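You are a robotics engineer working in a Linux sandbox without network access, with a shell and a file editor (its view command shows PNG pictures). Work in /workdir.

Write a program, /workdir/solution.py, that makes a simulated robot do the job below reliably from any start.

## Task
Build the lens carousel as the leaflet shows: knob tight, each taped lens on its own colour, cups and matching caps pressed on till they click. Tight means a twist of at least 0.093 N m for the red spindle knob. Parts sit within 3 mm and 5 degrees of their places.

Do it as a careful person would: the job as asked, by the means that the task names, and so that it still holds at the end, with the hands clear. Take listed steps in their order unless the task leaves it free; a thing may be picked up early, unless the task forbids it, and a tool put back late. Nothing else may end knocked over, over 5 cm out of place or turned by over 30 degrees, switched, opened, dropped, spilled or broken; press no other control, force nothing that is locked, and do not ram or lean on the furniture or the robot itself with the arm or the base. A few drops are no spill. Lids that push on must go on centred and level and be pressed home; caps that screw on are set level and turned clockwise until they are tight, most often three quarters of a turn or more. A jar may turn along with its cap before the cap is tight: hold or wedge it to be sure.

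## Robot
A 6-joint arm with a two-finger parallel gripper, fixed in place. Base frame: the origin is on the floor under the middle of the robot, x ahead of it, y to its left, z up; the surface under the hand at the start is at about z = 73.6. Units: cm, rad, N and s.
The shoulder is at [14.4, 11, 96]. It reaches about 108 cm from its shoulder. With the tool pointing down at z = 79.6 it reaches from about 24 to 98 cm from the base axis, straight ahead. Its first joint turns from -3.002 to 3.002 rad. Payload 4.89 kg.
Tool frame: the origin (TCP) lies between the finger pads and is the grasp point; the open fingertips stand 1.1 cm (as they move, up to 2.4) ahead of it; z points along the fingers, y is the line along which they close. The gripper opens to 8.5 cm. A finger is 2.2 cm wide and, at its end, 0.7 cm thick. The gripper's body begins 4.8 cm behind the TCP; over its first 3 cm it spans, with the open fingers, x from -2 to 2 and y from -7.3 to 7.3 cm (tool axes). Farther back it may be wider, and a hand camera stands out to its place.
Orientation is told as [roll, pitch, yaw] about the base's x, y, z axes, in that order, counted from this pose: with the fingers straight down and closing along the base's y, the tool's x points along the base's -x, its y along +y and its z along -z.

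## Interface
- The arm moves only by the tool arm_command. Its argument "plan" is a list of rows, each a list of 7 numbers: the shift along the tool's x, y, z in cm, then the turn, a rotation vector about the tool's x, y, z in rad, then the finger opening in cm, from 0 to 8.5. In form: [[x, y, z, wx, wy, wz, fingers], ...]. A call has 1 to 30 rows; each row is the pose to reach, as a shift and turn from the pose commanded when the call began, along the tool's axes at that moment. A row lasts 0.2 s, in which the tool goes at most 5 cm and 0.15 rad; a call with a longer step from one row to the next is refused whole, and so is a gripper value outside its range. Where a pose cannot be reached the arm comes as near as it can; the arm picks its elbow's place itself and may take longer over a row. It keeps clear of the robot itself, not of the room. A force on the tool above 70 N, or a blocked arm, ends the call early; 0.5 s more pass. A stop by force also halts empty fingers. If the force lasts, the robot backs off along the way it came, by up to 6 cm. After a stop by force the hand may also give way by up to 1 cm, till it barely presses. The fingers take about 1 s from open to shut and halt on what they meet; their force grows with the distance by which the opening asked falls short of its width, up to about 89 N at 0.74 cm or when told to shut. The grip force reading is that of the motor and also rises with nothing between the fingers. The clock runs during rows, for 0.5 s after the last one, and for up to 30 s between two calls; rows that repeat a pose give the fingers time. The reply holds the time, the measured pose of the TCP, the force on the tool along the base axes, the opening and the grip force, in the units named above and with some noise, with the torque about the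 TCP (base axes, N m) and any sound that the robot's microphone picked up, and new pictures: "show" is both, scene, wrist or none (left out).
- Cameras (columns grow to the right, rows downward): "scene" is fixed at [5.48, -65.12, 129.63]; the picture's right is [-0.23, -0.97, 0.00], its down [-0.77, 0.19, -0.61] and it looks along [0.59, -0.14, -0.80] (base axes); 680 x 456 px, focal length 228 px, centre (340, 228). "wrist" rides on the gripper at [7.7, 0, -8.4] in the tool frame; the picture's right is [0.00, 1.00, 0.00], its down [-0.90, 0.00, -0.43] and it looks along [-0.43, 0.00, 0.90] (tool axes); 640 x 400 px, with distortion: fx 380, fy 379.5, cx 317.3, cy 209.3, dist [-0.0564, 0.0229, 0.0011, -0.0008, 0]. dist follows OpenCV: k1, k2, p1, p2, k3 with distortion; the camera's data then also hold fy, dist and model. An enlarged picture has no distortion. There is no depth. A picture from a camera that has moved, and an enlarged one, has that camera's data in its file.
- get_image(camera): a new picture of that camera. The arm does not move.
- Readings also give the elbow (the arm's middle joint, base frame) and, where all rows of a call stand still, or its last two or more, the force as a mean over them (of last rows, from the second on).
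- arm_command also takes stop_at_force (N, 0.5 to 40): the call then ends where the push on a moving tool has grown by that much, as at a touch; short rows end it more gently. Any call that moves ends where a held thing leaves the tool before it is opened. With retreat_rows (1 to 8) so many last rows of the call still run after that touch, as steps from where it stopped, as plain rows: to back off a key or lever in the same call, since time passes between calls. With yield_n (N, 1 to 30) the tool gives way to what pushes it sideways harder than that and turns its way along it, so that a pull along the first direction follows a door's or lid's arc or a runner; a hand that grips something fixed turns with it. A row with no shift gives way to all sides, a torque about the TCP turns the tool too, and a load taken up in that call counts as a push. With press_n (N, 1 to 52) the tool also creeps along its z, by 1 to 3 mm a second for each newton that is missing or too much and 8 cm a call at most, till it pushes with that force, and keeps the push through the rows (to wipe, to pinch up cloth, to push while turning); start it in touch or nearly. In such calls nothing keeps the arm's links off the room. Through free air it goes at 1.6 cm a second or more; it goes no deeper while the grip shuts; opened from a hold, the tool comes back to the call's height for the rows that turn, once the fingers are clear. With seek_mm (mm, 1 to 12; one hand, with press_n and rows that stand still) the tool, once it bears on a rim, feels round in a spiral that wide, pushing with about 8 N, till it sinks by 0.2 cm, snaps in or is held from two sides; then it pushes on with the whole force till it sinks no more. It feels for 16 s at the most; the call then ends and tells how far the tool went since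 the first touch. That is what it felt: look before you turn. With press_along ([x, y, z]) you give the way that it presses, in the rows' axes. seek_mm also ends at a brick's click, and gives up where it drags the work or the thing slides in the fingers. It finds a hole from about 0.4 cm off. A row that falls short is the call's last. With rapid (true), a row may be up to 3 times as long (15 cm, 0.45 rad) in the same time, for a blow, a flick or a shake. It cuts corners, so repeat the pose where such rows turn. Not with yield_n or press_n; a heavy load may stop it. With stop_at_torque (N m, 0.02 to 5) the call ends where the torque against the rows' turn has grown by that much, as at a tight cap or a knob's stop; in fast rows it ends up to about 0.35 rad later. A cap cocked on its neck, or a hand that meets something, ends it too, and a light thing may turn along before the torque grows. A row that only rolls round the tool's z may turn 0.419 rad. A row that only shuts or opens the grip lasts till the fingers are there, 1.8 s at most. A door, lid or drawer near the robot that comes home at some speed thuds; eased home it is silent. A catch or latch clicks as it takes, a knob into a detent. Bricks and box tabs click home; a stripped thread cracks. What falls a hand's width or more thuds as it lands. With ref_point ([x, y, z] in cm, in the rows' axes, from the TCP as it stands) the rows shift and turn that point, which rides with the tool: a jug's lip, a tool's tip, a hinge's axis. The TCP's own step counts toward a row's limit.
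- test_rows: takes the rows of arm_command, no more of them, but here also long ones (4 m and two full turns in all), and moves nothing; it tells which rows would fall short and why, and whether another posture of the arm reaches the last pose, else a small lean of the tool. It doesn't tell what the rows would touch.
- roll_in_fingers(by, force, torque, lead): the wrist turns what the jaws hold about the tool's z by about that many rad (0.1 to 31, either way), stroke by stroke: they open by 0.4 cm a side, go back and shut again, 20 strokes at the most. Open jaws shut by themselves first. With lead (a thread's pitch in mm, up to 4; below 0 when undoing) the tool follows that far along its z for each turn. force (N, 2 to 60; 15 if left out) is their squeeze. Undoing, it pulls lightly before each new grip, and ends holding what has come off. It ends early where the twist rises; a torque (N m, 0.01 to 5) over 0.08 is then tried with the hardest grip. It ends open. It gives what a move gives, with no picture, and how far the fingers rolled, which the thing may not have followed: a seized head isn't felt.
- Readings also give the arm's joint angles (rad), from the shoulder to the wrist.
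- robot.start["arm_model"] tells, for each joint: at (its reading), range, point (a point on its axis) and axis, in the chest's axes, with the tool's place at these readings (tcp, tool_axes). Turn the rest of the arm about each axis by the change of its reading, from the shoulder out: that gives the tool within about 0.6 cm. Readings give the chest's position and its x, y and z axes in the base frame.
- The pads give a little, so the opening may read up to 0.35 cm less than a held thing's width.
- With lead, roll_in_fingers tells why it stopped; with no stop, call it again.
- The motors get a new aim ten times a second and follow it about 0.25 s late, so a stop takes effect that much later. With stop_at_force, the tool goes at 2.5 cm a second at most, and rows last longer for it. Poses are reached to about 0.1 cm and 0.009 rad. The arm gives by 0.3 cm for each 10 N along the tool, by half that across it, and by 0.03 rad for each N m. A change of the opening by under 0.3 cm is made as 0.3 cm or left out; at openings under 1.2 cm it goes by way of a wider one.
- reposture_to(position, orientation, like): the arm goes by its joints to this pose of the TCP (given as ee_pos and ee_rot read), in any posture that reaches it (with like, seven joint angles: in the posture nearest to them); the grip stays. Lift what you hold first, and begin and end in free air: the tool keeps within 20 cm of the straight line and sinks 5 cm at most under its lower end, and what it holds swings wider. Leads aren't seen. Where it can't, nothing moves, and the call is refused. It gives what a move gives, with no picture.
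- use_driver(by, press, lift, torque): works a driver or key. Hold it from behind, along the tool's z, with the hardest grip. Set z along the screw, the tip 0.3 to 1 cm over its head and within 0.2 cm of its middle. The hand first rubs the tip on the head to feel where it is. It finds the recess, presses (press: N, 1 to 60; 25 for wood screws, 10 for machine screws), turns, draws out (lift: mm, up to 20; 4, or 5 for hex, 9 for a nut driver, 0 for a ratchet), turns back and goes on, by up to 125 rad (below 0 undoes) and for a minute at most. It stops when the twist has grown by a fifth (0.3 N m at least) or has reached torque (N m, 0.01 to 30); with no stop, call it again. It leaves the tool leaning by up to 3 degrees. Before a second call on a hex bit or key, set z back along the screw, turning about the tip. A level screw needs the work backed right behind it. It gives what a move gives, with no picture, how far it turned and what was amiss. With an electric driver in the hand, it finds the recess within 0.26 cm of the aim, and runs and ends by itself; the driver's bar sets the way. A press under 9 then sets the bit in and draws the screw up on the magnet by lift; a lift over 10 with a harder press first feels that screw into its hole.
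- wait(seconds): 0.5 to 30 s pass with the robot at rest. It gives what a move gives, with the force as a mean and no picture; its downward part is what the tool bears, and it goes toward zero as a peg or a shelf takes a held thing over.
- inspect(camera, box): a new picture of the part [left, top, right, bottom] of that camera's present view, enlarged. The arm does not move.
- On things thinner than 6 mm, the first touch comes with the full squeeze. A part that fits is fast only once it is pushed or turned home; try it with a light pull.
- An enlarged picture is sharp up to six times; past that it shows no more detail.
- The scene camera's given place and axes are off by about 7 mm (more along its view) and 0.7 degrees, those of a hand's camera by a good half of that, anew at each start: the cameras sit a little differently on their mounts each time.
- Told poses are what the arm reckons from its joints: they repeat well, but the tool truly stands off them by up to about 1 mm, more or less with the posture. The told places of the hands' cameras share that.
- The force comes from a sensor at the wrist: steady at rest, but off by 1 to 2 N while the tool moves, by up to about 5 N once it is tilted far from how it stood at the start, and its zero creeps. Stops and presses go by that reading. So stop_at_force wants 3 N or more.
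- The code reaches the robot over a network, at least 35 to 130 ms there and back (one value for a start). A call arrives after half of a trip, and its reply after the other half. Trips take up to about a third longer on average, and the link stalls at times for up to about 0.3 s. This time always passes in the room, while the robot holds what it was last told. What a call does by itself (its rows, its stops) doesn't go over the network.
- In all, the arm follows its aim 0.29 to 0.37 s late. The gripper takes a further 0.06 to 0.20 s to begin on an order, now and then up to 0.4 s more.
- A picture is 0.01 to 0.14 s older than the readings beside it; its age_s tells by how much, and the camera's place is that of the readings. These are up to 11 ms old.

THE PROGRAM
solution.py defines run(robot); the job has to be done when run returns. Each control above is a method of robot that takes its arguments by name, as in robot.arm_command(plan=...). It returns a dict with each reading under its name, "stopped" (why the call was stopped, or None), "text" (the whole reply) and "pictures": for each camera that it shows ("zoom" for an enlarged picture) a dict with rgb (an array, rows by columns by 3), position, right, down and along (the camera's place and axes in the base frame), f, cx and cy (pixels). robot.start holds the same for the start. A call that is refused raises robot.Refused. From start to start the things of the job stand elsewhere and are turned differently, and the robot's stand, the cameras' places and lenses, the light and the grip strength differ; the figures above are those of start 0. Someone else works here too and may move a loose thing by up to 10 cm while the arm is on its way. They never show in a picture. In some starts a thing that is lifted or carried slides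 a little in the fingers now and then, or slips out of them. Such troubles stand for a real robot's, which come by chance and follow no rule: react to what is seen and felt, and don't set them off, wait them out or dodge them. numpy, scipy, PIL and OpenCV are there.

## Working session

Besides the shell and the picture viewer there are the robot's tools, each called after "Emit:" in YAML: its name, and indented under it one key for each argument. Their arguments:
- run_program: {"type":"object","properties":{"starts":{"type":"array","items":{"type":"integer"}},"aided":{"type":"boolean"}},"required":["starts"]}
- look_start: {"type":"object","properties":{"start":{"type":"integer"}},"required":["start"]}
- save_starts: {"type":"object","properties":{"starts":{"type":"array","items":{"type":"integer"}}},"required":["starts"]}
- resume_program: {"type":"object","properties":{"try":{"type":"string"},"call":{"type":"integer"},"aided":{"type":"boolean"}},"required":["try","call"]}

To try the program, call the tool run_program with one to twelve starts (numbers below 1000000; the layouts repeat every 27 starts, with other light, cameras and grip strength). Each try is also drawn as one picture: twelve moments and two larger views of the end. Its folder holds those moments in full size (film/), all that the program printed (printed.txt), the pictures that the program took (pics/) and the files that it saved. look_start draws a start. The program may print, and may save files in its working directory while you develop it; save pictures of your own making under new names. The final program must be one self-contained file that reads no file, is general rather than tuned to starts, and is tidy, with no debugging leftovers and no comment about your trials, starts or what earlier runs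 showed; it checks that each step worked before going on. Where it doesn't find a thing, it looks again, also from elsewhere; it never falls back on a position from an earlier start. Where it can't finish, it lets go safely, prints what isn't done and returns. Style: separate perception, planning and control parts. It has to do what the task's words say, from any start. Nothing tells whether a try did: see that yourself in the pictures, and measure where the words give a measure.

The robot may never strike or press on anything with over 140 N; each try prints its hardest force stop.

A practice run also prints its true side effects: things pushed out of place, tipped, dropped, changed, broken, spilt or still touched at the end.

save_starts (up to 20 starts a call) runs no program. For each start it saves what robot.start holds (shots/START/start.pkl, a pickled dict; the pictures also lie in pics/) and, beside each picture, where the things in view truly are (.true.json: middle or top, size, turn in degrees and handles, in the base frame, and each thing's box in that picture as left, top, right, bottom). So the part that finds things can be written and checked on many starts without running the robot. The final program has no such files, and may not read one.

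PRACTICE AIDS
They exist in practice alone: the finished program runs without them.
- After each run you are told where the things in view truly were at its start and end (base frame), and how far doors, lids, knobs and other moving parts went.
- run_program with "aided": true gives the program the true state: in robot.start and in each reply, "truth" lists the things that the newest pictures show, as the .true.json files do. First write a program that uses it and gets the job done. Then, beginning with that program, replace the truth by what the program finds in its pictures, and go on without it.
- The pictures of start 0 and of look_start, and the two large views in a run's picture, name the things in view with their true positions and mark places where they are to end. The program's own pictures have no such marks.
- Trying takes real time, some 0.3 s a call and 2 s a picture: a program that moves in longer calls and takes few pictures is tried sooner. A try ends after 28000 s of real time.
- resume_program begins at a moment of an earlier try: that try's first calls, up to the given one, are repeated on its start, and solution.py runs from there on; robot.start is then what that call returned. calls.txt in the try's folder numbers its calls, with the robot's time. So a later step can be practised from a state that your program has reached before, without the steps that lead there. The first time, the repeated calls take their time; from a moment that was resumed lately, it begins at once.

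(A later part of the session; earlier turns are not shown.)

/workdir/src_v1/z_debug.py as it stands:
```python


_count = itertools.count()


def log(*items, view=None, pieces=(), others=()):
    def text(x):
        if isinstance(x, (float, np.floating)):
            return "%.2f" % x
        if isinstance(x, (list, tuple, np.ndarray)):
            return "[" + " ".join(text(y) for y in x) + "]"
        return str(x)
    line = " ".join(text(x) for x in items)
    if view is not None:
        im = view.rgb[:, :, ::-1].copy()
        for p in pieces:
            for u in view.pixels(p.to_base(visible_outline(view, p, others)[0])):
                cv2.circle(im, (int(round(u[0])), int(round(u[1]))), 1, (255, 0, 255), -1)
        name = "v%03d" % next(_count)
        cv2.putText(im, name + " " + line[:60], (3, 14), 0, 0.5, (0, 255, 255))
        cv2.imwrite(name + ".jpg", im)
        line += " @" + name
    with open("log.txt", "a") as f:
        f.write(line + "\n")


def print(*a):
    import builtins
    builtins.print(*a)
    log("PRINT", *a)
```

```bash
cd /workdir && cat src/p_control.py && cat src/z_debug.py
```

```text
# --------------------------------------------------------------------------------------------
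# Control
# --------------------------------------------------------------------------------------------

SQUEEZE = 0.8
GIVE = np.array([0.012, 0.012, 0.032])  # cm for each N
SWAYS = 0.13, -0.1, 0.07, -0.04, 0, 0, 0


class Arm:
    """Moves the hand and keeps its latest readings."""

    def __init__(self, robot):
        self.robot, self.linkage = robot, Linkage(robot.start)
        self.opening, self.hold, self.dropped, self.clicked = FULL_OPEN, None, None, False
        self.note(robot.start)
        self.rest_force = self.force

    def note(self, reply):
        self.reply = reply
        self.tcp = np.array(reply["ee_pos"], float)
        self.axes = Rotation.from_euler("xyz", reply["ee_rot"]).as_matrix() @ tool_axes(0, 0)
        self.width = reply["gripper_width"]
        self.force = np.array(reply.get("mean force", reply["contact_force"]), float)
        self.clicked |= any(word in str(reply.get("heard")) for word in ("snap", "click"))

    @property
    def pose(self):
        return Pose(self.tcp, math.atan2(-self.axes[0, 1], self.axes[1, 1]),
                    math.atan2(-self.axes[2, 0], -self.axes[2, 2]))

    @property
    def held(self):
        return self.hold.piece(self.tcp, self.axes)

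    @property
    def load(self):
        return self.force - self.rest_force

    def body(self):
        """Points on the hand and on what it holds, in the tool frame."""
        if self.hold is None:
            return hand_points(self.opening)
        return np.vstack([hand_points(self.width), self.hold.piece(np.zeros(3), np.eye(3)).rims()])

    def row(self, shift, axes=None):
        """The row for a shift along the base's axes and, if given, new axes of the tool."""
        spin = np.zeros(3) if axes is None else Rotation.from_matrix(self.axes.T @ axes).as_rotvec()
        return [float(value) for value in (*(np.asarray(shift) @ self.axes), *spin, self.opening)]

    def send(self, rows, **options):
        """Runs rows; tells whether they were stopped early."""
        self.note(self.robot.arm_command(plan=rows, **options))
        stopped, fell_short = self.reply["stopped"], "out of reach" in self.reply["text"]
        log("  stop:", stopped, self.tcp, self.width, self.reply.get("heard")) if stopped and "asked" not in stopped and "touch" not in stopped else None
        if self.hold and stopped:
            self.note(self.robot.wait(seconds=0.5))
        if self.hold and self.width < self.hold.shape.width - 0.5:
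            self.dropped, self.hold = self.held, None
            raise Setback(f"the {self.dropped.shape.name} slipped out of the fingers")
        if fell_short:
            self.linkage.keep_off(self.pose)
            raise Setback("a pose was out of reach")
        return bool(stopped)

    def follow(self, poses):
        """Goes through poses, one row each, in as few calls as may be."""
        poses = list(poses)
        while poses:
            rows = []
            while poses and len(rows) < 30:
                row = self.row(poses[0].tcp - self.tcp, poses[0].axes)
                if rows and np.linalg.norm(row[3:6]) > 2.8:
                    break
                rows.append(row)
                poses.pop(0)
            if self.send(rows):
                raise Setback("the arm was stopped on its way")

    def glide(self, goal, stride=4.0):
        self.follow(self.linkage.line(self.pose, goal, stride) + [goal])

    def nudge(self, shift):
        self.send([self.row(shift)] * 3)

    def grip(self, opening):
        self.opening = min(opening, FULL_OPEN)
        self.send([self.row(np.zeros(3))] * 2)

    def find_swing(self, bearing, height):
        """Narrows the first joint's range to where the arm clears the robot's own stand."""
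        linkage = self.linkage
        self.glide(Pose(linkage.spot(bearing, 60, height), bearing, 0))
        for end, side in enumerate((-1, 1)):
            free, blocked = 0.0, 1.5
            for _ in range(7):
                trial = (free + blocked) / 2
                poses = [Pose(linkage.spot(angle, 60, height - 6), angle, 0)
                         for angle in np.linspace(bearing, bearing + side * trial, 8)]
                rows = [self.row(pose.tcp - self.tcp, pose.axes) for pose in poses]
                reply = self.robot.test_rows(plan=rows)
                free, blocked = (free, trial) if "fall short" in reply["text"] else (trial, blocked)
            linkage.swing[end] = linkage.joints(self.pose)[0] + side * (free - 0.025)
        log("swing", linkage.swing)

    def feel_down(self, distance, slow=0.8, limit=5):
        """Goes straight down, the last bit slowly; tells whether it touched something."""
        if distance < 0.02:
            return False
        quick = max(distance - slow, 0)
        depths = [*np.linspace(0, quick, min(math.ceil(quick / 0.5), 16) + 1)[1:],
                  *np.linspace(quick, distance, math.ceil((distance - quick) / 0.15) + 1)[1:]]
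        rows = [self.row(-depth * UP) for depth in depths + [distance] * 2]
        return self.send(rows, stop_at_force=limit)

    def centre(self, place):
        """Brings the held part over a place, swaying a little so that the joints don't stick."""
        out = self.linkage.bearing(self.tcp)
        sway = heading(out) + heading(out + math.pi / 2)
        for attempt in range(10):
            error = at_height(place - self.held.place, 0)
            if np.linalg.norm(error) < 0.02 + 0.003 * attempt:
                break
            shift = error * (1.0 if np.linalg.norm(error) > 0.1 else 0.6)
            self.send([self.row(shift + size * sway) for size in SWAYS])
        self.rest_force = self.force

    def press(self, done, limit):
        """Pushes down in small steps, giving way sideways, till done() or the force limit."""
        for _ in range(40):
            if done() or self.load[2] > limit:
                break
            self.nudge(at_height(GIVE * self.load, -0.15))
        return done()

    def ease_off(self):
        """Gives way till the hand barely presses."""
        for _ in range(6):
            if np.linalg.norm(self.load) < 3:
                break
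            self.nudge(GIVE * self.load)

    def lift(self, distance):
        """Raises what is gripped; where that is held fast, it goes back and tells so."""
        start = self.pose
        rows = [self.row(rise * UP) for rise in np.linspace(0, distance, 5)[1:]]
        fast = self.send(rows, stop_at_force=10)
        if fast:
            self.glide(start, 0.3)
        return not fast

    def roll(self, angle, lead):
        """Screws what is between the fingers; tells how far they rolled and whether it stuck."""
        lead = math.copysign(lead, angle)
        self.note(self.robot.roll_in_fingers(by=angle, force=15, torque=0.08, lead=lead))
        log("rolled", self.tcp, self.reply["stopped"], self.reply.get("fingers rolled"), self.width)
        return self.reply.get("fingers rolled", 0.0), bool(self.reply["stopped"])

    def twist_test(self, enough):
        """Turns what is gripped slowly clockwise; tells whether it stood enough torque for long."""
        self.nudge(np.zeros(3))
        rest, torques = self.reply["moment"][2], [0.0]
        for _ in range(36):
            self.send([self.row(np.zeros(3), self.axes @ turn(0.025 * UP))] * 3)
            torques.append(self.reply["moment"][2] - rest)
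            if torques[-1] > 2 * enough or min(torques[-13:]) > enough:
                log("twist", rest, torques)
                return True
        log("twist", rest, torques)
        return False




_count = itertools.count()


_calls = [0]
_SHAPES = {s.name: s for s in KIT + list(DISC.values())}


class _Counting:
    def __init__(self, robot):
        self._r, self.start, self.Refused = robot, robot.start, robot.Refused

    def __getattr__(self, name):
        def call(**k):
            _calls[0] += 1
            return getattr(self._r, name)(**k)
        return call


def _dump(job):
    import pickle
    class P(pickle.Pickler):
        def persistent_id(self, o):
            return o.name if isinstance(o, Shape) else None
    def pc(p):
        return (p.shape.name, p.place, p.axes)
    b = job.bench
    start = {k: v for k, v in job.arm.robot.start.items() if k not in ("text", "truth")}
    start["pictures"] = {n: {k: (v.shape if k == "rgb" else v) for k, v in p.items()} for n, p in start["pictures"].items()}
    state = dict(start=start, mount=job.scout.mount, swing=job.arm.linkage.swing, table=b.table, fixed=b.fixed.astype(np.float32),
                 ground=b.ground, loose=[pc(p) for p in b.loose], built=[pc(p) for p in b.built], to_do=[s.name for s in job.to_do])
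    with open("state%d.pkl" % _calls[0], "wb") as f:
        P(f).dump(state)


_run = run


def run(robot):
    _run(_Counting(robot))


def log(*items, view=None, pieces=(), others=(), job=None):
    if job is not None:
        _dump(job)
        items += ("call", _calls[0])

    def text(x):
        if isinstance(x, (float, np.floating)):
            return "%.2f" % x
            return "[" + " ".join(text(y) for y in x) + "]"
        return str(x)
    line = " ".join(text(x) for x in items)
    if view is not None:
        im = view.rgb[:, :, ::-1].copy()
        for p in pieces:
            for u in view.pixels(p.to_base(visible_outline(view, p, others)[0])):
                cv2.circle(im, (int(round(u[0])), int(round(u[1]))), 1, (255, 0, 255), -1)
        name = "v%03d" % next(_count)
        cv2.putText(im, name + " " + line[:60], (3, 14), 0, 0.5, (0, 255, 255))
        cv2.imwrite(name + ".jpg", im)
        line += " @" + name
    with open("log.txt", "a") as f:
        f.write(line + "\n")


def print(*a):
    import builtins
    builtins.print(*a)
    log("PRINT", *a)
```

```bash
cd /workdir && sed -n 1,400p src/t_job.py
```

```text
# --------------------------------------------------------------------------------------------
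# The job
# --------------------------------------------------------------------------------------------

TOLD_TABLE = 73.6  # only a first guess; the height is measured
SURVEY_HEIGHT = 30
SAFE_HEIGHT = 8.3
CARRY_HEIGHT = 1.5
KNOB_TWIST = 0.125  # N m, with a margin over what counts as tight
KNOB_LEAD_MM = 1.5
KNOB_TURNS = 5.6  # the thread is at least this long
TRIES = 10
SURE = 0.36  # the score from which a sighting is trusted


@dataclass(frozen=True)
class Seat:
    """Where a part goes.

    home and mouth: the height of its underside above the support's, at the end and on entering;
    press_at: for a part that clicks, the height on it where it is pressed.
    """
    shape: Shape
    support: Piece
    home: float
    mouth: float
    press_at: float = None

    @property
    def place(self):
        return self.support.place + self.home * UP


class Bench:
    """What stands where.

    loose, lost and built: the pieces; fixed: columns round everything else; ground: places that
    are known to be on the table.
    """

    def __init__(self):
        self.table = TOLD_TABLE
        self.loose, self.lost, self.built, self.discs = [], [], [], {}
        self.fixed = np.zeros((0, 4))
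        self.ground = None

    @property
    def axis(self):
        """Where the spindle's axis meets the table."""
        return self.built[0].place

    def columns(self, without=None):
        pieces = [piece for piece in self.loose + self.built if piece is not without]
        return np.vstack([self.fixed] + [columns_of(piece) for piece in pieces])

    def lose(self, piece):
        self.loose = [other for other in self.loose if other is not piece]
        self.lost.append(piece)

    def fallen(self):
        return [piece for piece in self.loose if not piece.stands_on(self.table)]

    def way_out(self, piece):
        """The shift that takes a piece out from under the fitted platter, if it is under it."""
        for platter in self.built:
            depth = PLATTER.radius + 0.7 - apart(piece.rims(), platter.place).min()
            if platter.shape is PLATTER and piece.middle[2] < platter.place[2] and depth > 0:
                outward = at_height(piece.middle - platter.place, 0)
                return depth * outward / np.linalg.norm(outward)
        return None

    def move_carousel(self, shift, angle=0.0):
        axis = self.axis
        for piece in self.built:
            piece.place = axis + shift + turn(angle * UP) @ (piece.place - axis)

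    def angle_between(self, place, other):
        a, b = place - self.axis, other - self.axis
        return wrap(math.atan2(b[1], b[0]) - math.atan2(a[1], a[0]))

    def follow(self, piece, place):
        """Takes in that a piece of the carousel is found at this place."""
        if apart(piece.place, self.axis) > 3:
            self.move_carousel(0, self.angle_between(piece.place, place))
        self.move_carousel(place - piece.place)


class Scout:
    """Takes the camera about and keeps the bench up to date."""

    def __init__(self, robot, arm, bench):
        self.robot, self.arm, self.linkage, self.bench = robot, arm, arm.linkage, bench
        self.mount = np.zeros(6)
        self.first_view = self.view_of(robot.start["pictures"]["wrist"])
        scene = robot.start["pictures"]["scene"]
        eye, along = np.array(scene["position"]), np.array(scene["along"])
        self.middle = self.linkage.bearing(eye + along * (TOLD_TABLE - eye[2]) / along[2])

    def travel(self, goal):
        """Takes the hand to a pose, passing over everything."""
        arm, bench = self.arm, self.bench
        arm.follow(high_route(self.linkage, arm.body(), bench.columns(), bench.table + SAFE_HEIGHT,
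                              arm.pose, goal))

    def go_and_look(self, piece, pose):
        """Takes the camera close to a piece, with the hand turned as in the pose."""
        bench = self.bench
        self.arm.opening = FULL_OPEN
        self.travel(viewpoint(self.linkage, self.arm.body(), bench.columns(),
                              bench.table + SAFE_HEIGHT, piece.crown, pose.yaw, pose.lean))

    def view_of(self, picture):
        return View(picture, self.arm.tcp, self.arm.axes, self.arm.width, self.mount)

    def picture(self, hide=()):
        view = self.view_of(self.robot.get_image(camera="wrist")["pictures"]["wrist"])
        for piece in hide:
            view.cover(piece.rims())
        return view

    def close_up(self, point, reach):
        """An enlarged picture of what lies within reach of a point."""
        camera = self.first_view
        point = camera.tcp + camera.tool @ ((point - self.arm.tcp) @ self.arm.axes)
        half = min(reach * camera.scale(point), camera.size[1] / 2)
        middle = np.clip(camera.pixels(point), half, camera.size - half)
        box = [float(value) for value in (*(middle - half), *(middle + half))]
        return self.view_of(self.robot.inspect(camera="wrist", box=box)["pictures"]["zoom"])

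    def survey_pose(self, index, side=-1):
        """One of the poses, near and far by turns, that sweep the camera over the table."""
        bearing = self.middle + 0.11 * index
        tcp = self.linkage.spot(bearing, (62, 80)[index % 2], self.bench.table + SURVEY_HEIGHT)
        return Pose(tcp, bearing + side * math.pi / 2, -0.15)

    def calibrate(self):
        """Measures the camera's mount and the table's height on the first clear part in sight."""
        shapes = [CUP, RING, *CAP.values()]
        for index in sorted(range(-10, 11, 2), key=abs):
            if not self.linkage.reaches(self.survey_pose(index)):
                continue
            self.arm.glide(self.survey_pose(index))
            marks = choose(spot(self.picture(), shapes, self.bench.table), KIT, SURE)
            handy = self.linkage.spot(self.middle + 0.1, 62, 0)
            for mark in sorted(marks, key=lambda piece: apart(piece.place, handy))[:2]:
                if apart(mark.place, self.linkage.shoulder) < 76 and self.calibrate_on(mark):
                    return
        raise Setback("no part was seen well enough to check the camera on")

    def calibrate_on(self, mark):
        """Looks at one part from all round; tells whether that gave the mount and the height."""
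        views = []
        for twist, lean, *offset in [(-1.9, 0, 3, 0, 14), (0, 0, 3, 0, 27), (0, 0, 3, 0, 12),
                                     (0, 0, 3, 9, 13), (0, 0, 3, -9, 13), (0, 0.35, 2, 0, 14),
                                     (1.5, -0.45, 2, 0, 16), (1.5, 0, 2, 0, 13)]:
            yaw = self.linkage.bearing(mark.place) + twist
            pose = Pose(mark.middle - tool_axes(yaw, lean) @ offset, yaw, lean)
            if self.linkage.reaches(pose):
                self.arm.glide(pose)
                if not views:
                    mark = slide_to_fit(self.picture(), mark, 2.0)[0]
                views.append(self.close_up(mark.middle, 4.6))
        result = len(views) >= 7 and calibrate(views, mark)
        if result:
            self.mount, (_, _, self.bench.table) = result
            self.first_view.correct(self.mount)
        return bool(result)

    def survey(self):
        """Sweeps over the table, and again the other way round, till the whole kit is found."""
        views, candidates, found = [], [], []
        for side, margin in ((-1, 0.4), (1, 1.2)):
            for indices in (range(0, -14, -1), range(1, 14)):
                for pose in (self.survey_pose(index, side) for index in indices):
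                    seen = [self.middle] + [self.linkage.bearing(piece.place)
                                            for piece in candidates if piece.score > 0.5]
                    if not min(seen) - margin < self.linkage.bearing(pose.tcp) < max(seen) + margin:
                        break
                    if self.linkage.reaches(pose):
                        self.travel(pose)
                        views.append(self.picture())
                        candidates += spot(views[-1], dict.fromkeys(KIT), self.bench.table)
            found = choose([weigh(views, piece) for piece in distinct(candidates)], KIT)
            if len(found) == len(KIT) and min(piece.score for piece in found) > SURE:
                break
        log("survey", len(views), [(p.shape.name[:8], p.score) for p in found])
        return found

    def map_room(self):
        """Looks outward along the table for the leaflet and whatever else stands up from it."""
        bench, views = self.bench, []
        bearings = [self.linkage.bearing(place) for place in bench.ground]
        for bearing in np.arange(max(bearings) + 0.1, min(bearings) - 0.1, -0.16):
            pose = Pose(self.linkage.spot(bearing, 64, bench.table + SURVEY_HEIGHT), bearing, 0.6)
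            if self.linkage.reaches(pose):
                self.travel(pose)
                views.append(self.picture())
        cloud = raised_points(views, bench.table, bench.loose + bench.built)
        points = np.vstack([cloud, leaning_boards(cloud, bench.table)])
        points = points[np.argsort(-points[:, 2])]
        points = points[np.unique(np.round(points[:, :2]), axis=0, return_index=True)[1]]
        bench.fixed = np.column_stack([points, np.full(len(points), 0.4)])
        log("room", len(cloud), len(points))

    def take_stock(self):
        """Finds the parts and the obstacles; a part that isn't seen is put down as lost."""
        bench = self.bench
        found = self.survey()
        if not any(piece.shape is FOOT for piece in found):
            raise Setback("the foot was not found")
        bench.built = [piece for piece in found if piece.shape is FOOT]
        bench.loose = [piece for piece in found if piece.shape is not FOOT]
        bench.ground = np.array([piece.place for piece in found])
        unseen = Counter(KIT) - Counter(piece.shape for piece in found)
        bench.lost = [Piece(shape, bench.ground.mean(0)) for shape in unseen.elements()]
        self.map_room()

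    def refresh(self, view):
        """Follows standing parts that have been moved, as far as this view shows them."""
        bench = self.bench
        doubtful = [piece for piece in bench.loose
                    if piece.stands_on(bench.table) and is_missing(view, piece, self.hiding(piece))]
        settled = [piece for piece in bench.loose + bench.built if piece not in doubtful]
        shapes = [piece.shape for piece in doubtful]
        fresh = [piece for piece in spot(view, dict.fromkeys(shapes), bench.table)
                 if not any(overlap(piece, other) for other in settled)]
        for piece in choose(fresh, shapes, 0.42):
            stale = min((old for old in doubtful if old.shape is piece.shape),
                        key=lambda old: apart(old.place, piece.place))
            if 0.3 < apart(stale.place, piece.place) < 14:
                log("moved", stale.shape.name, stale.place, piece.place, piece.score)
                stale.place = piece.place
            doubtful.remove(stale)

    def look_closely(self, piece):
        view = self.close_up(piece.crown - 0.5 * UP, min(max(piece.shape.radius, 3) + 1.5, 5.5))
        if self.arm.hold:
            view.cover(self.arm.held.rims())
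        return view

    def hiding(self, piece):
        """The known pieces that may hide some of this one."""
        near = neighbours(piece, self.bench.loose + self.bench.built, 7)
        return [other for other in near if other.crown[2] > piece.rims()[:, 2].min() + 0.1]

    def fix(self, view, piece, reach=0.6):
        """The exact place of a piece in a close-up, or None where it isn't there."""
        others = self.hiding(piece)
        found = pin_down(view, piece, reach, others)
        paint = paint_score(view, found, others)
        log("fix", piece.shape.name, found.place, found.place - piece.place, found.score, paint, view=view, pieces=[found], others=others)
        enough = 0.33 if piece.axes[2, 2] > 0.99 else 0.23
        return found.place if found.score * (0.7 + 0.3 * paint) > enough else None

    def confirm(self, piece):
        """Makes sure that a loose part is what and where it is thought to be."""
        view = self.look_closely(piece)
        kin = [other for other in self.bench.loose if other.shape is not piece.shape
               and any({piece.shape, other.shape} <= set(kind.values()) for kind in (LENS, CAP))]
        likest = max([piece] + kin, key=lambda other: examine(
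            view, replace(piece, shape=other.shape), 0.6, self.hiding(piece))[0].score)
        if likest is not piece and self.fix(view, replace(piece, shape=likest.shape)) is not None:
            piece.shape, likest.shape = likest.shape, piece.shape
            raise Setback(f"the {piece.shape.name} was taken for the {likest.shape.name}")
        place = self.fix(view, piece)
        if place is None:
            self.bench.lose(piece)
            raise Setback(f"the {piece.shape.name} is not where it was")
        piece.place = place

    def check_hold(self):
        """Looks how the part sits in the fingers; tells whether it has slid."""
        arm, before = self.arm, self.arm.hold
        size = max(before.shape.width, before.shape.height)
        view = self.close_up(arm.held.middle, size / 2 + 1.5)
        hold, score = measure_hold(view, before)
        log("hold", hold.offset - arm.hold.offset, hold.lean - arm.hold.lean, score, arm.width, view=view, pieces=[hold.piece(arm.tcp, arm.axes)])
        if score < 0.25:
            raise Setback(f"the {hold.shape.name} sits badly in the fingers")
        arm.hold = hold
        return math.dist(hold.offset, before.offset) > 0.3 or abs(hold.lean - before.lean) > 0.04

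    def check_seat(self, seat):
        """Looks past the held part whether its seat is still there."""
        if is_missing(self.look_closely(seat.support), seat.support, self.hiding(seat.support)):
            raise Setback(f"the {seat.support.shape.name} has moved")

    def overviews(self, point):
        """Pictures of the surroundings of a point from above, each from another side."""
        bearing = self.linkage.bearing(point)
        distance = np.clip(apart(point, self.linkage.shoulder), 42, 84)
        tcp = self.linkage.spot(bearing, distance, self.bench.table + SURVEY_HEIGHT)
        self.arm.opening = FULL_OPEN
        for twist in (0, -1.7, 1.7):
            self.travel(self.linkage.within_reach(Pose(tcp, bearing + twist, -0.05)))
            yield self.picture()

    def search(self, lost):
        """Guesses for a lost part: round where it was last, then farther and farther off."""
        bench, searched = self.bench, []
        for point in [lost.middle, *bench.ground[np.argsort(apart(bench.ground, lost.middle))]]:
            if all(apart(point, other) > 12 for other in searched):
                searched.append(point)
                views = list(self.overviews(point))
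                for view in views:
                    self.refresh(view)
                yield from guess_upright(views, lost, bench.table, bench.loose + bench.built)
                yield from guess_fallen(views, lost.shape, bench.table, bench.loose + bench.built)

    def look_round(self, piece):
        """Close-ups of a piece from three sides."""
        bearing, views = self.linkage.bearing(piece.middle), []
        reach = max(piece.shape.radius, piece.shape.height / 2) + 2.2
        for twist in (2.0, 0, -2.0):
            self.go_and_look(piece, Pose(piece.middle, bearing + twist, 0.15))
            views.append(self.close_up(piece.middle, reach))
        return views

    def find_lost(self):
        bench, dismissed = self.bench, []
        for guess in self.search(bench.lost[0]):
            stretched = Pose(guess.middle, self.linkage.bearing(guess.middle), 0.7)
            if self.linkage.posture(stretched)[0] < 0:
                continue
            if sum(apart(guess.middle, other.middle) < 1 for other in dismissed) > 1:
                continue
            views = self.look_round(guess)
            found = scrutinise(views, guess, bench.table, self.hiding(guess))
            log("locate", found.shape.name, guess.score, found.middle, found.axes[:, 2], found.score, view=views[1], pieces=[found])
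            if found.score > SURE and may_rest(found, bench.table, bench.loose + bench.built):
                bench.lost.pop(0)
                bench.loose.append(found)
                return
            dismissed.append(guess)
        raise Setback(f"the {bench.lost[0].shape.name} was not found")

    def find_carousel(self):
        """Finds again where the carousel stands and how its platter is turned."""
        bench = self.bench
        base = max(bench.built, key=lambda piece: piece.shape.radius)
        for view in self.overviews(base.place):
            found = choose(spot(view, [base.shape], base.place[2]), [base.shape], 0.18)
            log("carousel", found and (found[0].place, found[0].score), view=view, pieces=found)
            if found:
                bench.move_carousel(pin_down(view, found[0], 0.2).place - base.place)
                if base.shape is FOOT or self.read_discs(view, base):
                    return
        raise Setback("the carousel was not found")

    def read_discs(self, view, platter):
        """Takes in where the platter's coloured discs are; tells whether they could be read."""
        bench = self.bench
        places, score = find_discs(view, platter)
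        if score < 0.15:
            return False
        if bench.discs:
            bench.move_carousel(0, min((bench.angle_between(bench.discs["blue"].place, place)
                                        for place in places), key=abs))
        tall = [piece for piece in bench.built if piece.top[2] > places[0, 2] + 1]
        discs = name_discs([self.close_up(place, 3.6) for place in places], places, tall)
        if discs and bench.discs:
            angle = bench.angle_between(bench.discs["blue"].place, discs["blue"].place)
            bench.move_carousel(0, angle)
        elif discs:
            bench.discs = discs
            bench.built += discs.values()
        return bool(discs)

    def sight(self, piece, stance):
        """Measures a piece of the carousel with the hand turned as stance() says, or crosswise."""
        def seen_from(pose):
            self.go_and_look(piece, pose)
            place = self.fix(self.look_closely(piece), piece, 1.0)
            if place is not None:
                self.bench.follow(piece, place)
            return place is not None

        if not seen_from(stance()):
            self.find_carousel()
            pose = stance()
            twist = math.copysign(1.5, self.linkage.posture(pose)[2])
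            crosswise = Pose(pose.tcp, pose.yaw + twist, 0)
            if not (seen_from(pose) or seen_from(crosswise)):
                raise Setback(f"the {piece.shape.name} was not seen in its place")


def need(plan, purpose):
    if plan is None:
        raise Setback(f"there is no way to {purpose}")
    return plan


class Handler:
    """Takes parts up, carries them and lays them down."""

    def __init__(self, arm, bench, scout):
        self.arm, self.bench, self.scout, self.linkage = arm, bench, scout, arm.linkage
        self.shunned, self.fumbled = [], False

    def planner(self, without=None):
```

```bash
cd /workdir && sed -n 400,762p src/t_job.py
```

```text
    def planner(self, without=None):
        return Planner(self.linkage, self.bench.table, self.bench.columns(without), self.shunned)

    def stance(self, hold, place, rise):
        return need(self.planner().stance(hold, place, rise)[1], f"set the {hold.shape.name} in")

    def pick(self, piece, plan):
        """Looks closely at a part, takes it as plan() says and lifts it."""
        arm, scout, shape = self.arm, self.scout, piece.shape
        hold, pose = need(plan(), f"take the {shape.name}")
        for _ in range(2):
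            scout.go_and_look(piece, pose)
            thought = piece.place
            scout.refresh(scout.picture(self.bench.built))
            hold, pose = need(plan(), f"take the {shape.name}")
            if piece.place is thought:
                break
        self.reach_for(piece, pose)
        offset = (piece.place - arm.tcp) @ arm.axes
        arm.grip(shape.width - SQUEEZE)
        if abs(arm.width - shape.width + 0.1) > 0.35:
            self.bench.lose(piece)
            raise Setback(f"the fingers missed the {shape.name}")
        if (shift := self.bench.way_out(piece)) is not None:
            arm.glide(arm.pose.shifted(shift + 0.1 * UP), 0.4)
        if not arm.lift(CARRY_HEIGHT):
            raise Setback(f"the {shape.name} is held fast")
        arm.hold = replace(hold, offset=offset * [1, 0, 1])
        self.bench.loose.remove(piece)
        arm.nudge(np.zeros(3))
        scout.check_hold()

    def reach_for(self, piece, pose):
        """Lowers the open fingers round a part, looking on the way whether it is still there."""
        arm, scout = self.arm, self.scout
        relative = pose.shifted(-piece.place)
        scout.confirm(piece)
        arm.opening = piece.shape.width + FINGER_GAP
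        hover = piece.crown[2] + 1.2 - self.linkage.points(pose, arm.body())[:, 2].min()
        scout.travel(relative.shifted(piece.place + max(hover, 7) * UP))
        blocked = arm.feel_down(arm.tcp[2] - pose.tcp[2] - hover, slow=0)
        if not blocked:
            scout.confirm(piece)
            arm.glide(relative.shifted(piece.place + hover * UP))
            blocked = arm.feel_down(arm.tcp[2] - pose.tcp[2], slow=0.45)
        log("grasp", arm.tcp, pose.yaw, pose.lean, self.linkage.posture(pose), blocked)
        if blocked and arm.tcp[2] > pose.tcp[2] + 0.25:
            self.bench.lose(piece)
            raise Setback(f"the fingers met something on the way to the {piece.shape.name}")

    def carry(self, plan):
        """Takes the held part to the pose that plan() gives, planning anew whenever it slides."""
        arm, bench = self.arm, self.bench
        for _ in range(6):
            goal, columns = plan(), bench.columns()
            log("carry", goal.tcp, goal.yaw, goal.lean, self.linkage.posture(goal))
            track = bare_track(arm.hold.shape.radius, columns, bench.ground, arm.tcp, goal.tcp)
            route = low_route(self.linkage, arm.body(), columns, bench.table + CARRY_HEIGHT,
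                              arm.pose, goal, track)
            for leg in np.array_split(route, math.ceil(len(route) / 24)):
                arm.follow(leg)
                if self.scout.check_hold():
                    break
            else:
                return
        raise Setback(f"the {arm.hold.shape.name} keeps sliding in the fingers")

    def let_go(self):
        arm = self.arm
        arm.hold = None
        squeezing = arm.opening < arm.width - 0.3
        arm.grip(arm.width + FINGER_GAP if squeezing else max(arm.opening, arm.width))
        arm.glide(self.linkage.within_reach(arm.pose.shifted(4 * UP)), 1.5)

    def set_down(self):
        """Lays the held part on a free place of the table."""
        arm, bench, planner = self.arm, self.bench, self.planner()
        if arm.hold.shape is not PLATTER:
            planner.columns = np.vstack([planner.columns, [*bench.axis + UP, PLATTER.radius + 1]])
        spots = planner.free_spots(arm.hold.shape, arm.tcp, bench.ground)
        above = CARRY_HEIGHT * UP
        self.carry(lambda: need(planner.rest(arm.hold, spots), "lay the part down").shifted(above))
        arm.feel_down(CARRY_HEIGHT + 0.7, slow=1.4)
        piece = arm.held
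        if piece.stands_on(bench.table):
            bench.loose.append(Piece(piece.shape, at_height(piece.place, bench.table)))
        else:
            bench.lose(piece)
        self.let_go()

    def leave(self):
        """Lowers a part that sits in the fingers in an unknown way till it rests, and lets go."""
        arm, bench = self.arm, self.bench
        if neighbours(arm.held, bench.loose + bench.built, 0):
            for spot in self.planner().free_spots(arm.hold.shape, arm.tcp, bench.ground)[:1]:
                above = arm.pose.shifted(at_height(spot - arm.held.middle, 0))
                self.scout.travel(self.linkage.within_reach(above))
        lowest = self.linkage.points(arm.pose, hand_points(arm.width))[:, 2].min()
        arm.feel_down(lowest - bench.table - 0.3)
        bench.lose(arm.held)
        self.let_go()

    def shift_aside(self, piece):
        log("shift aside", piece.shape.name)
        way = Planner.grasp if piece.stands_on(self.bench.table) else Planner.rescue
        self.pick(piece, lambda: way(self.planner(piece), piece))
        self.set_down()

    def free_hand(self):
        """Empties the hand; a part that could not be laid down by sight is lowered by feel."""
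        arm = self.arm
        if arm.dropped:
            self.bench.lose(arm.dropped)
            arm.dropped = None
        if not arm.hold:
            self.let_go()
        elif self.fumbled:
            self.leave()
        else:
            self.fumbled = True
            self.scout.check_hold()
            self.set_down()
        self.fumbled = False

    def tidy(self):
        """Finds what is lost and stands up what has fallen."""
        for _ in range(12):
            if self.bench.lost:
                if self.bench.discs and neighbours(self.bench.lost[0], self.bench.built, 2):
                    self.scout.find_carousel()
                self.scout.find_lost()
            elif self.bench.fallen():
                self.shift_aside(max(self.bench.fallen(), key=lambda piece: piece.middle[2]))
            else:
                return
        raise Setback("a fallen part would not stand")

    def withdraw(self):
        bearing = self.linkage.bearing(self.arm.tcp)
        pose = Pose(self.linkage.spot(bearing, 60, self.bench.table + SURVEY_HEIGHT), bearing, 0)
        self.scout.travel(self.linkage.within_reach(pose))


class Job:
    """Takes the leaflet's steps, checks each, and tries again where one goes wrong."""

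    def __init__(self, robot):
        self.arm, self.bench = Arm(robot), Bench()
        self.scout = Scout(robot, self.arm, self.bench)
        self.handler = Handler(self.arm, self.bench, self.scout)
        self.to_do = [shape for shape in KIT if shape is not FOOT]
        self.setbacks = Setback, robot.Refused, ValueError  # the last: a fit had nothing to go by

    def build(self):
        bench = self.bench
        self.arm.find_swing(self.scout.middle, bench.table + SURVEY_HEIGHT)
        self.persist(self.scout.calibrate)
        self.persist(self.scout.take_stock)
        ring = self.fit(Seat(RING, bench.built[0], 1.6, 7.4))
        platter = self.fit(Seat(PLATTER, ring, 1.2, 5.8))
        self.persist(self.scout.find_carousel)
        collar = self.fit(Seat(COLLAR, platter, 3.8, 4.6))
        self.fit(Seat(KNOB, collar, 0.8, 1.8))
        self.persist(self.scout.find_carousel)
        cups = {c: self.fit(Seat(CUP, bench.discs[c], 0.0, 0.82, press_at=1.0)) for c in COLOURS}
        lenses = {c: self.fit(Seat(LENS[c], cups[c], 1.0, 2.1)) for c in COLOURS}
        for c in COLOURS:
            self.fit(Seat(CAP[c], lenses[c], LENS[c].height - 0.8, LENS[c].height, press_at=1.15))

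    def persist(self, step):
        """Tries a step till it works, putting things to rights after each setback."""
        self.handler.shunned = []
        for attempt in range(TRIES):
            try:
                if attempt:
                    self.handler.free_hand()
                self.handler.tidy()
                return step()
            except self.setbacks as setback:
                if attempt == TRIES - 1:
                    raise
                print(f"Trying again: {setback}.")
                self.handler.shunned.append(self.arm.pose.yaw)

    def fit(self, seat):
        """One step of the leaflet; gives the fitted piece."""
        log("== fit", seat.shape.name, self.arm.reply["clock"], job=self)
        piece = self.persist(lambda: self.put_in(seat))
        self.bench.built.append(piece)
        if seat.press_at and not self.arm.clicked:
            self.persist(lambda: self.press_home(piece, seat.press_at))
        self.to_do.remove(seat.shape)
        return piece

    def put_in(self, seat):
        """Fetches the part for a seat, sets it in and looks that it is there."""
        arm, bench, handler = self.arm, self.bench, self.handler
        if seat.shape is PLATTER:
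            self.make_room()
        top = max(piece.top[2] for piece in bench.built if apart(piece.place, seat.place) < 1)
        rise = top + 1.2 - seat.place[2]
        piece = self.part_for(seat)
        most_lean = self.most_lean(seat, rise)

        def plan():
            return handler.planner(piece).grasp(piece, seat.place, rise, most_lean)

        if plan() is None:
            handler.shift_aside(piece)
            handler.tidy()
            piece = bench.loose[-1]
        hold, _ = need(plan(), f"bring the {seat.shape.name} to its place")
        self.scout.sight(seat.support, lambda: handler.stance(hold, seat.place, rise))
        handler.pick(piece, plan)
        handler.carry(lambda: handler.stance(arm.hold, seat.place, rise).shifted(rise * UP))
        arm.glide(arm.hold.pose(seat.place + rise * UP, arm.pose.yaw), 1.0)
        self.scout.check_seat(seat)
        arm.centre(seat.place)
        if seat.shape is KNOB:
            self.screw_on(seat)
        else:
            self.lower_in(seat)
        handler.let_go()
        return self.check_fitted(seat)

    def part_for(self, seat):
        """The nearest part for a seat; one that sits there badly is fetched back first."""
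        bench = self.bench
        if sum(piece.shape is seat.shape for piece in bench.loose) < self.to_do.count(seat.shape):
            bench.lose(Piece(seat.shape, seat.place))
            self.handler.tidy()
        return min((piece for piece in bench.loose if piece.shape is seat.shape),
                   key=lambda piece: apart(piece.place, bench.axis))

    def most_lean(self, seat, rise):
        """Low parts are held upright enough for a sure grip, as far as the seat allows."""
        if seat.shape is KNOB:
            return 0.0
        if seat.shape.height > 3:
            return 0.62
        return max(self.handler.planner().least_lean(seat.shape, seat.place, rise) + 0.1, 0.26)

    def make_room(self):
        """Moves away the parts that the platter would cover or hem in."""
        bench, scout = self.bench, self.scout
        scout.refresh(next(scout.overviews(bench.axis)))
        for piece in list(bench.loose):
            room = apart(piece.place, bench.axis) - PLATTER.radius
            needed = 3.6 if piece.shape in CAP.values() else piece.shape.radius + 0.8
            if piece.shape is not PLATTER and room < needed:
                self.handler.shift_aside(piece)

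    def lower_in(self, seat):
        """Lowers the part into its seat, feeling round where it catches."""
        arm, home = self.arm, seat.place[2]
        start = seat.support.place[2] + seat.mouth + 0.3
        near = home + (0.4 if seat.press_at else 0.25)
        arm.clicked = False
        for offset in [np.zeros(3), *(0.08 * heading(all_round(4) + arm.pose.yaw))]:
            if arm.feel_down(arm.held.place[2] - start, slow=0.3):
                break
            arm.centre(seat.place + offset)
            caught = arm.feel_down(0.75)
            if not caught or arm.press(lambda: arm.held.place[2] < max(near, start - 0.8), 12):
                if arm.held.place[2] > near:
                    arm.feel_down(arm.held.place[2] - home + 0.5, slow=1.0)
                arm.press(lambda: arm.held.place[2] < near, 12)
            log("down", arm.held.place - seat.place, arm.load, arm.clicked)
            entered = arm.clicked or home - 0.4 < arm.held.place[2] < near
            arm.ease_off()
            if entered:
                return
            arm.glide(arm.pose.shifted((start - arm.held.place[2]) * UP), 0.5)
            self.scout.check_hold()
            arm.glide(arm.hold.pose(at_height(seat.place, start), arm.pose.yaw), 0.5)
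        raise Setback(f"the {seat.shape.name} did not go in")

    def press_home(self, piece, height):
        """Presses on the part's middle with the shut fingertips till it clicks."""
        arm, handler = self.arm, self.handler

        def stance():
            return need(handler.planner().poke(piece.shape, piece.place + height * UP),
                        f"press the {piece.shape.name}")

        self.scout.sight(piece, stance)
        pose = stance()
        arm.grip(0)
        self.scout.travel(pose.shifted(2.4 * UP))
        arm.nudge(np.zeros(3))
        arm.rest_force = arm.force
        arm.feel_down(2.8, slow=1.0)
        if arm.tcp[2] < pose.tcp[2] + 0.7:
            arm.press(lambda: arm.clicked, 62)
        log("pressed", arm.tcp - pose.tcp, pose.lean, arm.load, arm.clicked)
        arm.ease_off()
        arm.glide(pose.shifted(3.5 * UP), 1.0)
        if not arm.clicked:
            raise Setback(f"the {piece.shape.name} did not click")

    def screw_on(self, seat):
        """Sets the knob on the thread, runs it down and tests that it is tight."""
        arm, hold = self.arm, self.arm.hold
        if abs(hold.lean) > 0.05 or abs(hold.offset[0]) > 0.2:
            raise Setback("the knob sits askew in the fingers")
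        arm.feel_down(arm.held.place[2] - seat.support.place[2] - seat.mouth - 0.3, slow=0.3)
        arm.centre(seat.place)
        if not arm.feel_down(0.9, slow=0.9, limit=4):
            raise Setback("the knob did not meet the spindle")
        arm.hold, turns = None, 0.0
        for _ in range(10):
            angle, stuck = arm.roll(20, KNOB_LEAD_MM)
            turns += angle / (2 * math.pi)
            if arm.width < KNOB.width - 0.5 or turns > 2 * KNOB_TURNS:
                break
            if stuck and self.knob_holds(seat, max(KNOB_TURNS - turns, 0) * KNOB_LEAD_MM / 10):
                if turns > KNOB_TURNS - 1.2:
                    return
                arm.roll(-min(2 * math.pi * turns + 3, 31), KNOB_LEAD_MM)
                break
        raise Setback("the knob did not run down its thread")

    def knob_holds(self, seat, height):
        """Takes the knob anew at that height above its seat; tells whether it stands the twist."""
        arm = self.arm
        arm.grip(KNOB.width + FINGER_GAP)
        arm.glide(planned_hold(KNOB, 0).pose(at_height(arm.tcp, seat.place[2] + height),
                                             self.arm.linkage.bearing(seat.place)))
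        arm.grip(KNOB.width - SQUEEZE)
        holds = abs(arm.width - KNOB.width) < 0.4 and arm.twist_test(KNOB_TWIST)
        arm.grip(KNOB.width + FINGER_GAP)
        return holds

    def check_fitted(self, seat):
        """The piece in its seat, once it has been seen there."""
        piece = Piece(seat.shape, seat.place)
        self.bench.built.append(piece)
        try:
            self.scout.sight(piece, lambda: self.arm.pose)
        finally:
            self.bench.built.remove(piece)
        return piece

    def stand_down(self):
        """Empties the hand safely and takes it clear."""
        for _ in range(3):
            try:
                self.handler.free_hand()
                self.handler.withdraw()
                return
            except self.setbacks as setback:
                print(f"The hand is not clear yet: {setback}.")


def run(robot):
    job = Job(robot)
    try:
        job.build()
        print("The carousel is built.")
    except job.setbacks as setback:
        print(f"Stopped, as {setback}. Not done: {', '.join(shape.name for shape in job.to_do)}.")
    finally:
        job.stand_down()
```

```bash
cd /workdir && cat src/a_head.py src/b_kit.py; cat build.sh x.sh
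```

```text
"""Builds the lens carousel: ring, platter, collar, knob, cups, lenses and caps, in that order.

The wrist camera finds the parts by laying their outlines on the edges in its pictures. Each part
is looked at just before it is taken, while it is carried and once it is in its seat; seats are
entered by feel, snap fits are pressed till they click, and the knob's twist is measured.

Lengths are in cm, angles in rad and forces in N. The file has five parts: what is known of the
kit and the hand, perception, planning, control, and the job that ties them together.
"""
import itertools
import math
from collections import Counter
from dataclasses import dataclass, field, replace

import cv2
import numpy as np
from scipy import fft
from scipy.ndimage import maximum_filter1d, uniform_filter1d
from scipy.optimize import least_squares
from scipy.sparse import coo_matrix, csgraph
from scipy.spatial import KDTree
from scipy.spatial.distance import cdist
from scipy.spatial.transform import Rotation

UP = np.array([0.0, 0.0, 1.0])


class Setback(Exception):
    """A step did not work this time; it may work when it is tried again."""


def turn(vector):
    return Rotation.from_rotvec(vector).as_matrix()


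def wrap(angle):
    return (angle + math.pi) % (2 * math.pi) - math.pi


def all_round(count):
    return np.linspace(0, 2 * math.pi, count, endpoint=False)


def heading(angle):
    """Level unit vectors for one angle or many."""
    angle = np.asarray(angle, float)
    return np.stack([np.cos(angle), np.sin(angle), np.zeros_like(angle)], -1)


def apart(a, b):
    """Level distance between points."""
    return np.linalg.norm((np.asarray(a) - b)[..., :2], axis=-1)


def at_height(point, z):
    return np.array([point[0], point[1], z], float)


def ramp(value, low, high):
    return np.clip((value - low) / (high - low), 0.0, 1.0)


def grid(*axes):
    return np.stack(np.meshgrid(*axes, indexing="ij"), -1).reshape(-1, len(axes))


def steps(reach, step):
    count = math.ceil(reach / step - 1e-9)
    return np.arange(-count, count + 1) * step


# --------------------------------------------------------------------------------------------
# The kit and the hand
# --------------------------------------------------------------------------------------------

class Shape:
    """A turned part.

    section: the corners (radius, height) of its cut; marks: further circles that show on it;
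    keys: its boldest circles; paint: (radius, height, colour); grip: the width where it is held,
    and the lowest and highest level of that band.
    """

    CELL = 0.02

    def __init__(self, name, section, keys, paint, marks=(), grip=None):
        self.name, self.keys, self.paint = name, keys, paint
        self.section = np.array(section, float)
        self.circles = [c for c in list(section) + list(marks) if c[0] > 0]
        self.radius, self.height = self.section.max(0)
        self.width, self.band_low, self.band_high = grip or (None, None, None)
        hull = cv2.convexHull(self.section.astype(np.float32))[:, 0]
        self.hull = np.vstack([np.linspace(a, b, math.ceil(math.dist(a, b) / 2), endpoint=False)
                               for a, b in zip(hull, np.roll(hull, 1, axis=0))])
        corners = np.round(self.section / self.CELL).astype(np.int32) + [0, 4]
        body = np.zeros(corners.max(0)[::-1] + 5, np.uint8)
        cv2.fillPoly(body, [corners], 1)
        self.core = cv2.erode(body, np.ones((3, 3), np.uint8)).astype(bool)

    def hides(self, points, eye):
        """Which points the body hides from the eye; all in the shape's own frame."""
        rays = eye - points
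        rays /= np.linalg.norm(rays, axis=1, keepdims=True)
        size = math.hypot(self.radius, self.height / 2)
        nearest = ((UP * self.height / 2 - points) * rays).sum(1)
        first, last = np.maximum(nearest - size, 0), np.maximum(nearest + size, 0)
        way = first[:, None] + (last - first)[:, None] * np.linspace(0.05, 1, 36) ** 1.5
        probes = points[:, None] + way[..., None] * rays[:, None]
        rows = np.clip(np.rint(probes[..., 2] / self.CELL) + 4, 0, self.core.shape[0] - 1)
        cols = np.minimum(np.rint(apart(probes, 0) / self.CELL), self.core.shape[1] - 1)
        return self.core[rows.astype(int), cols.astype(int)].any(1)

    def outline(self, eye, spacing):
        """Points on the edges that the eye sees, and the edges' directions there."""
        points, ways = [], []
        for radius, z in self.circles:
            angles = all_round(max(16, int(2 * math.pi * math.sqrt(2.5 * radius) / spacing)))
            points.append(radius * heading(angles) + z * UP)
            ways.append(heading(angles + math.pi / 2))
        bearing, distance = math.atan2(eye[1], eye[0]), math.hypot(eye[0], eye[1])
        for (radius, low), (other, high) in zip(self.section, self.section[1:]):
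            if radius == other and high - low > 2 * spacing and distance > 1.5 * radius > 0:
                levels = np.arange(low + spacing, high, 2 * spacing)[:, None]
                for side in (-1, 1):
                    flank = heading(bearing + side * math.acos(radius / distance))
                    points.append(radius * flank + levels * UP)
                    ways.append(np.ones_like(levels) * UP)
        points, ways = np.vstack(points), np.vstack(ways)
        seen = ~self.hides(points, eye)
        return points[seen], ways[seen]


def lens_shape(colour, radius, height, front):
    shoulder = height - 0.75
    return Shape(
        f"{colour}-taped lens",
        [(0, 0), (2.2, 0), (2.2, 1.2), (radius, 1.2), (radius, shoulder), (front, shoulder),
         (front, height - 0.07), (front - 0.08, height), (front - 0.2, height),
         (front - 0.2, height - 0.23), (0, height - 0.23)],
        keys=[(radius, shoulder), (radius, 1.2)],
        marks=[(radius, 2.6), (radius, 1.6), (front - 0.6, height - 0.23)],
        paint=[(radius + 0.02, 2.1, colour), (radius + 0.02, 3.4, "black")],
        grip=(2 * radius, max(1.7, shoulder - 2.4), shoulder))


def cap_shape(colour, radius):
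    return Shape(
        f"{colour}-dotted cap",
        [(0, 0.8), (radius - 0.3, 0.8), (radius - 0.3, 0), (radius, 0), (radius, 1.1), (0, 1.15)],
        keys=[(radius, 1.2), (1.4, 1.2)], marks=[(1.4, 1.18)],
        paint=[(0.4, 1.2, colour), (1.0, 1.2, colour), (1.85, 1.2, "black")],
        grip=(2 * radius, 0.2, 1.15))


FOOT = Shape(
    "foot", [(0, 0), (7.5, 0), (7.5, 1.4), (7.3, 1.6), (0.6, 1.6), (0.6, 7.35), (0.4, 7.4),
             (0.4, 8.3), (0.31, 8.4), (0, 8.4)],
    keys=[(7.4, 1.6)], paint=[(3.0, 1.6, "grey"), (6.0, 1.6, "grey")])
RING = Shape(
    "glide ring", [(0.62, 0), (2.8, 0), (2.8, 1.2), (0.75, 1.2), (0.62, 1.07)],
    keys=[(2.8, 1.2), (0.65, 1.2)], paint=[(1.2, 1.2, "white"), (2.2, 1.2, "white")],
    grip=(5.6, 0.3, 1.2))
PLATTER = Shape(
    "platter", [(0.62, 0), (10.2, 0), (10.2, 1.0), (10.0, 1.2), (2.0, 1.2), (2.0, 3.6), (1.8, 3.8),
                (0.62, 3.8)],
    keys=[(10.15, 1.2)], paint=[(2.6, 1.2, "wood")], grip=(4.0, 1.7, 3.7))
COLLAR = Shape(
    "collar", [(0.62, 0), (1.4, 0), (1.4, 0.8), (0.73, 0.8), (0.62, 0.69)],
    keys=[(1.4, 0.8), (0.65, 0.8)], paint=[(1.05, 0.8, "brass")], grip=(2.8, 0.18, 0.8))
KNOB = Shape(
    "knob", [(0, 1.5), (0.4, 1.5), (0.4, 0.08), (0.48, 0), (1.6, 0), (1.6, 1.9), (1.52, 2.0),
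             (0, 2.0)],
    keys=[(1.55, 2.0)], marks=[(0.44, 0.04)], paint=[(0.4, 2.0, "red"), (1.1, 2.0, "red")],
    grip=(3.2, 0.4, 1.9))
CUP = Shape(
    "cup", [(0.63, 0), (2.7, 0), (2.7, 2.1), (2.4, 2.1), (2.27, 1.97), (2.27, 1.0), (0.63, 1.0)],
    keys=[(2.7, 2.0), (2.3, 2.0), (0.62, 1.2)], paint=[(1.3, 1.0, "grey"), (2.5, 2.1, "grey")],
    grip=(5.5, 0.5, 2.1))
COLOURS = ("white", "yellow", "green", "blue")  # clockwise round the platter
LENS_SIZES = {"white": (2.55, 7.3, 1.95), "yellow": (2.65, 4.7, 2.15),
              "green": (2.85, 6.6, 2.55), "blue": (2.75, 5.8, 2.35)}
LENS = {c: lens_shape(c, *LENS_SIZES[c]) for c in COLOURS}
CAP = {c: cap_shape(c, LENS_SIZES[c][2] + 0.3) for c in COLOURS}
DISC = {c: Shape(f"{c} disc", [(0, 0), (0.6, 0), (0.6, 0.72), (0.52, 0.82), (0, 0.82)], keys=[],
                 marks=[(3.35, 0.02)], paint=[(3.1, 0.03, c)]) for c in COLOURS}
KIT = [FOOT, RING, PLATTER, COLLAR, KNOB] + 4 * [CUP] + list(LENS.values()) + list(CAP.values())

PLATTER_DECK = 1.2
DISC_CIRCLE = 6.6
FULL_OPEN = 8.5


@dataclass(eq=False)
class Piece:
    """A shape somewhere: the middle of its underside, and its axes."""
    shape: Shape
    place: np.ndarray
    axes: np.ndarray = field(default_factory=lambda: np.eye(3))
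    score: float = 0.0

    @property
    def top(self):
        return self.place + self.axes[:, 2] * self.shape.height

    @property
    def middle(self):
        return (self.place + self.top) / 2

    @property
    def crown(self):
        """The point over its middle that is as high as it reaches."""
        return at_height(self.middle, self.rims()[:, 2].max())

    def shifted(self, shift):
        return replace(self, place=self.place + shift)

    def stands_on(self, level):
        return self.axes[2, 2] > 0.992 and abs(self.place[2] - level) < 0.4

    def to_base(self, points):
        return self.place + points @ self.axes.T

    def to_own(self, points):
        return (points - self.place) @ self.axes

    def swung(self, spin):
        """The piece turned about its middle."""
        axes = turn(spin) @ self.axes
        return replace(self, place=self.middle - axes[:, 2] * self.shape.height / 2, axes=axes)

    def rims(self):
        """Points all round the piece's outside."""
        ways = heading(all_round(12 + int(3 * self.shape.radius)))
        return self.to_base(np.vstack([radius * ways + z * UP for radius, z in self.shape.hull]))


def tool_axes(yaw, lean):
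    """Fingers down, the camera on the side away from yaw, the tips leaning toward yaw."""
    cy, sy, cl, sl = math.cos(yaw), math.sin(yaw), math.cos(lean), math.sin(lean)
    return np.array([[-cy * cl, -sy, cy * sl], [-sy * cl, cy, sy * sl], [-sl, 0.0, -cl]])


def tip_ahead(opening):
    """How far the fingertips stand ahead of the TCP; they swing on links."""
    def swing(width):
        return math.sqrt(5.715 ** 2 - (width / 2 - 0.5) ** 2)
    return 1.1 + swing(opening) - swing(FULL_OPEN)


def finger_sections(opening, side):
    """Rectangular cuts through one finger from its tip back to the palm, in the tool frame."""
    half, tip = opening / 2, tip_ahead(opening)
    cuts = [(tip, 1.1, half, half + 0.75), (tip - 1.8, 1.1, half, half + 1.0),
            (tip - 3.8, 1.3, half, half + 2.3), (tip - 4.6, 1.9, half - 0.2, half + 3.05),
            (-7.0, 2.0, 0.5, 6.9)]
    return np.array([[(x, side * y, z) for x in (-wide, wide) for y in (inner, outer)]
                     for z, wide, inner, outer in cuts])


def hand_points(opening):
    """Points on the fingers, the palm and the camera, in the tool frame."""
    points = []
    for side in (-1, 1):
        cuts = finger_sections(opening, side)
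        cuts = np.concatenate([cuts, (cuts[:, :2] + cuts[:, 2:]) / 2], axis=1)
        points += [near + (far - near) * t for near, far in zip(cuts, cuts[1:]) for t in (0, 0.5)]
        points.append(cuts[-1])
    points += [radius * heading(all_round(12)) + z * UP
               for radius, z in ((2.0, -4.8), (3.9, -7.5), (4.4, -12), (4.4, -17))]
    points.append(grid([5.5, 8, 10.5], [-2, 0, 2], [-7.4, -11.5]))
    return np.vstack(points)


@dataclass(frozen=True, eq=False)
class Pose:
    tcp: np.ndarray
    yaw: float
    lean: float

    @property
    def axes(self):
        return tool_axes(self.yaw, self.lean)

    def shifted(self, shift):
        return replace(self, tcp=self.tcp + shift)


@dataclass(frozen=True, eq=False)
class Hold:
    """A part in the fingers: its underside in the tool frame, and the lean that holds it level."""
    shape: Shape
    offset: np.ndarray
    lean: float

    def piece(self, tcp, axes):
        return Piece(self.shape, tcp + axes @ self.offset, axes @ tool_axes(0, self.lean).T)

    def pose(self, place, yaw):
        """The pose of the hand that has the part stand at a place."""
        return Pose(place - tool_axes(yaw, self.lean) @ self.offset, yaw, self.lean)

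    def slid(self, shift, tilt):
        """The hold after the part has tilted about its middle and shifted in the tool frame."""
        up, tilted_up = tool_axes(0, self.lean)[2], tool_axes(0, self.lean + tilt)[2]
        swing = (up - tilted_up) * self.shape.height / 2
        return Hold(self.shape, self.offset + swing + shift, self.lean + tilt)


cd /workdir; cat src/[a-z]_*.py > sol.py
cp sol.py solution.py
#!/bin/sh
# builds an experiment: the program plus the given file, which redefines run()
cat src/[a-z]_*.py "$1" > solution.py
```

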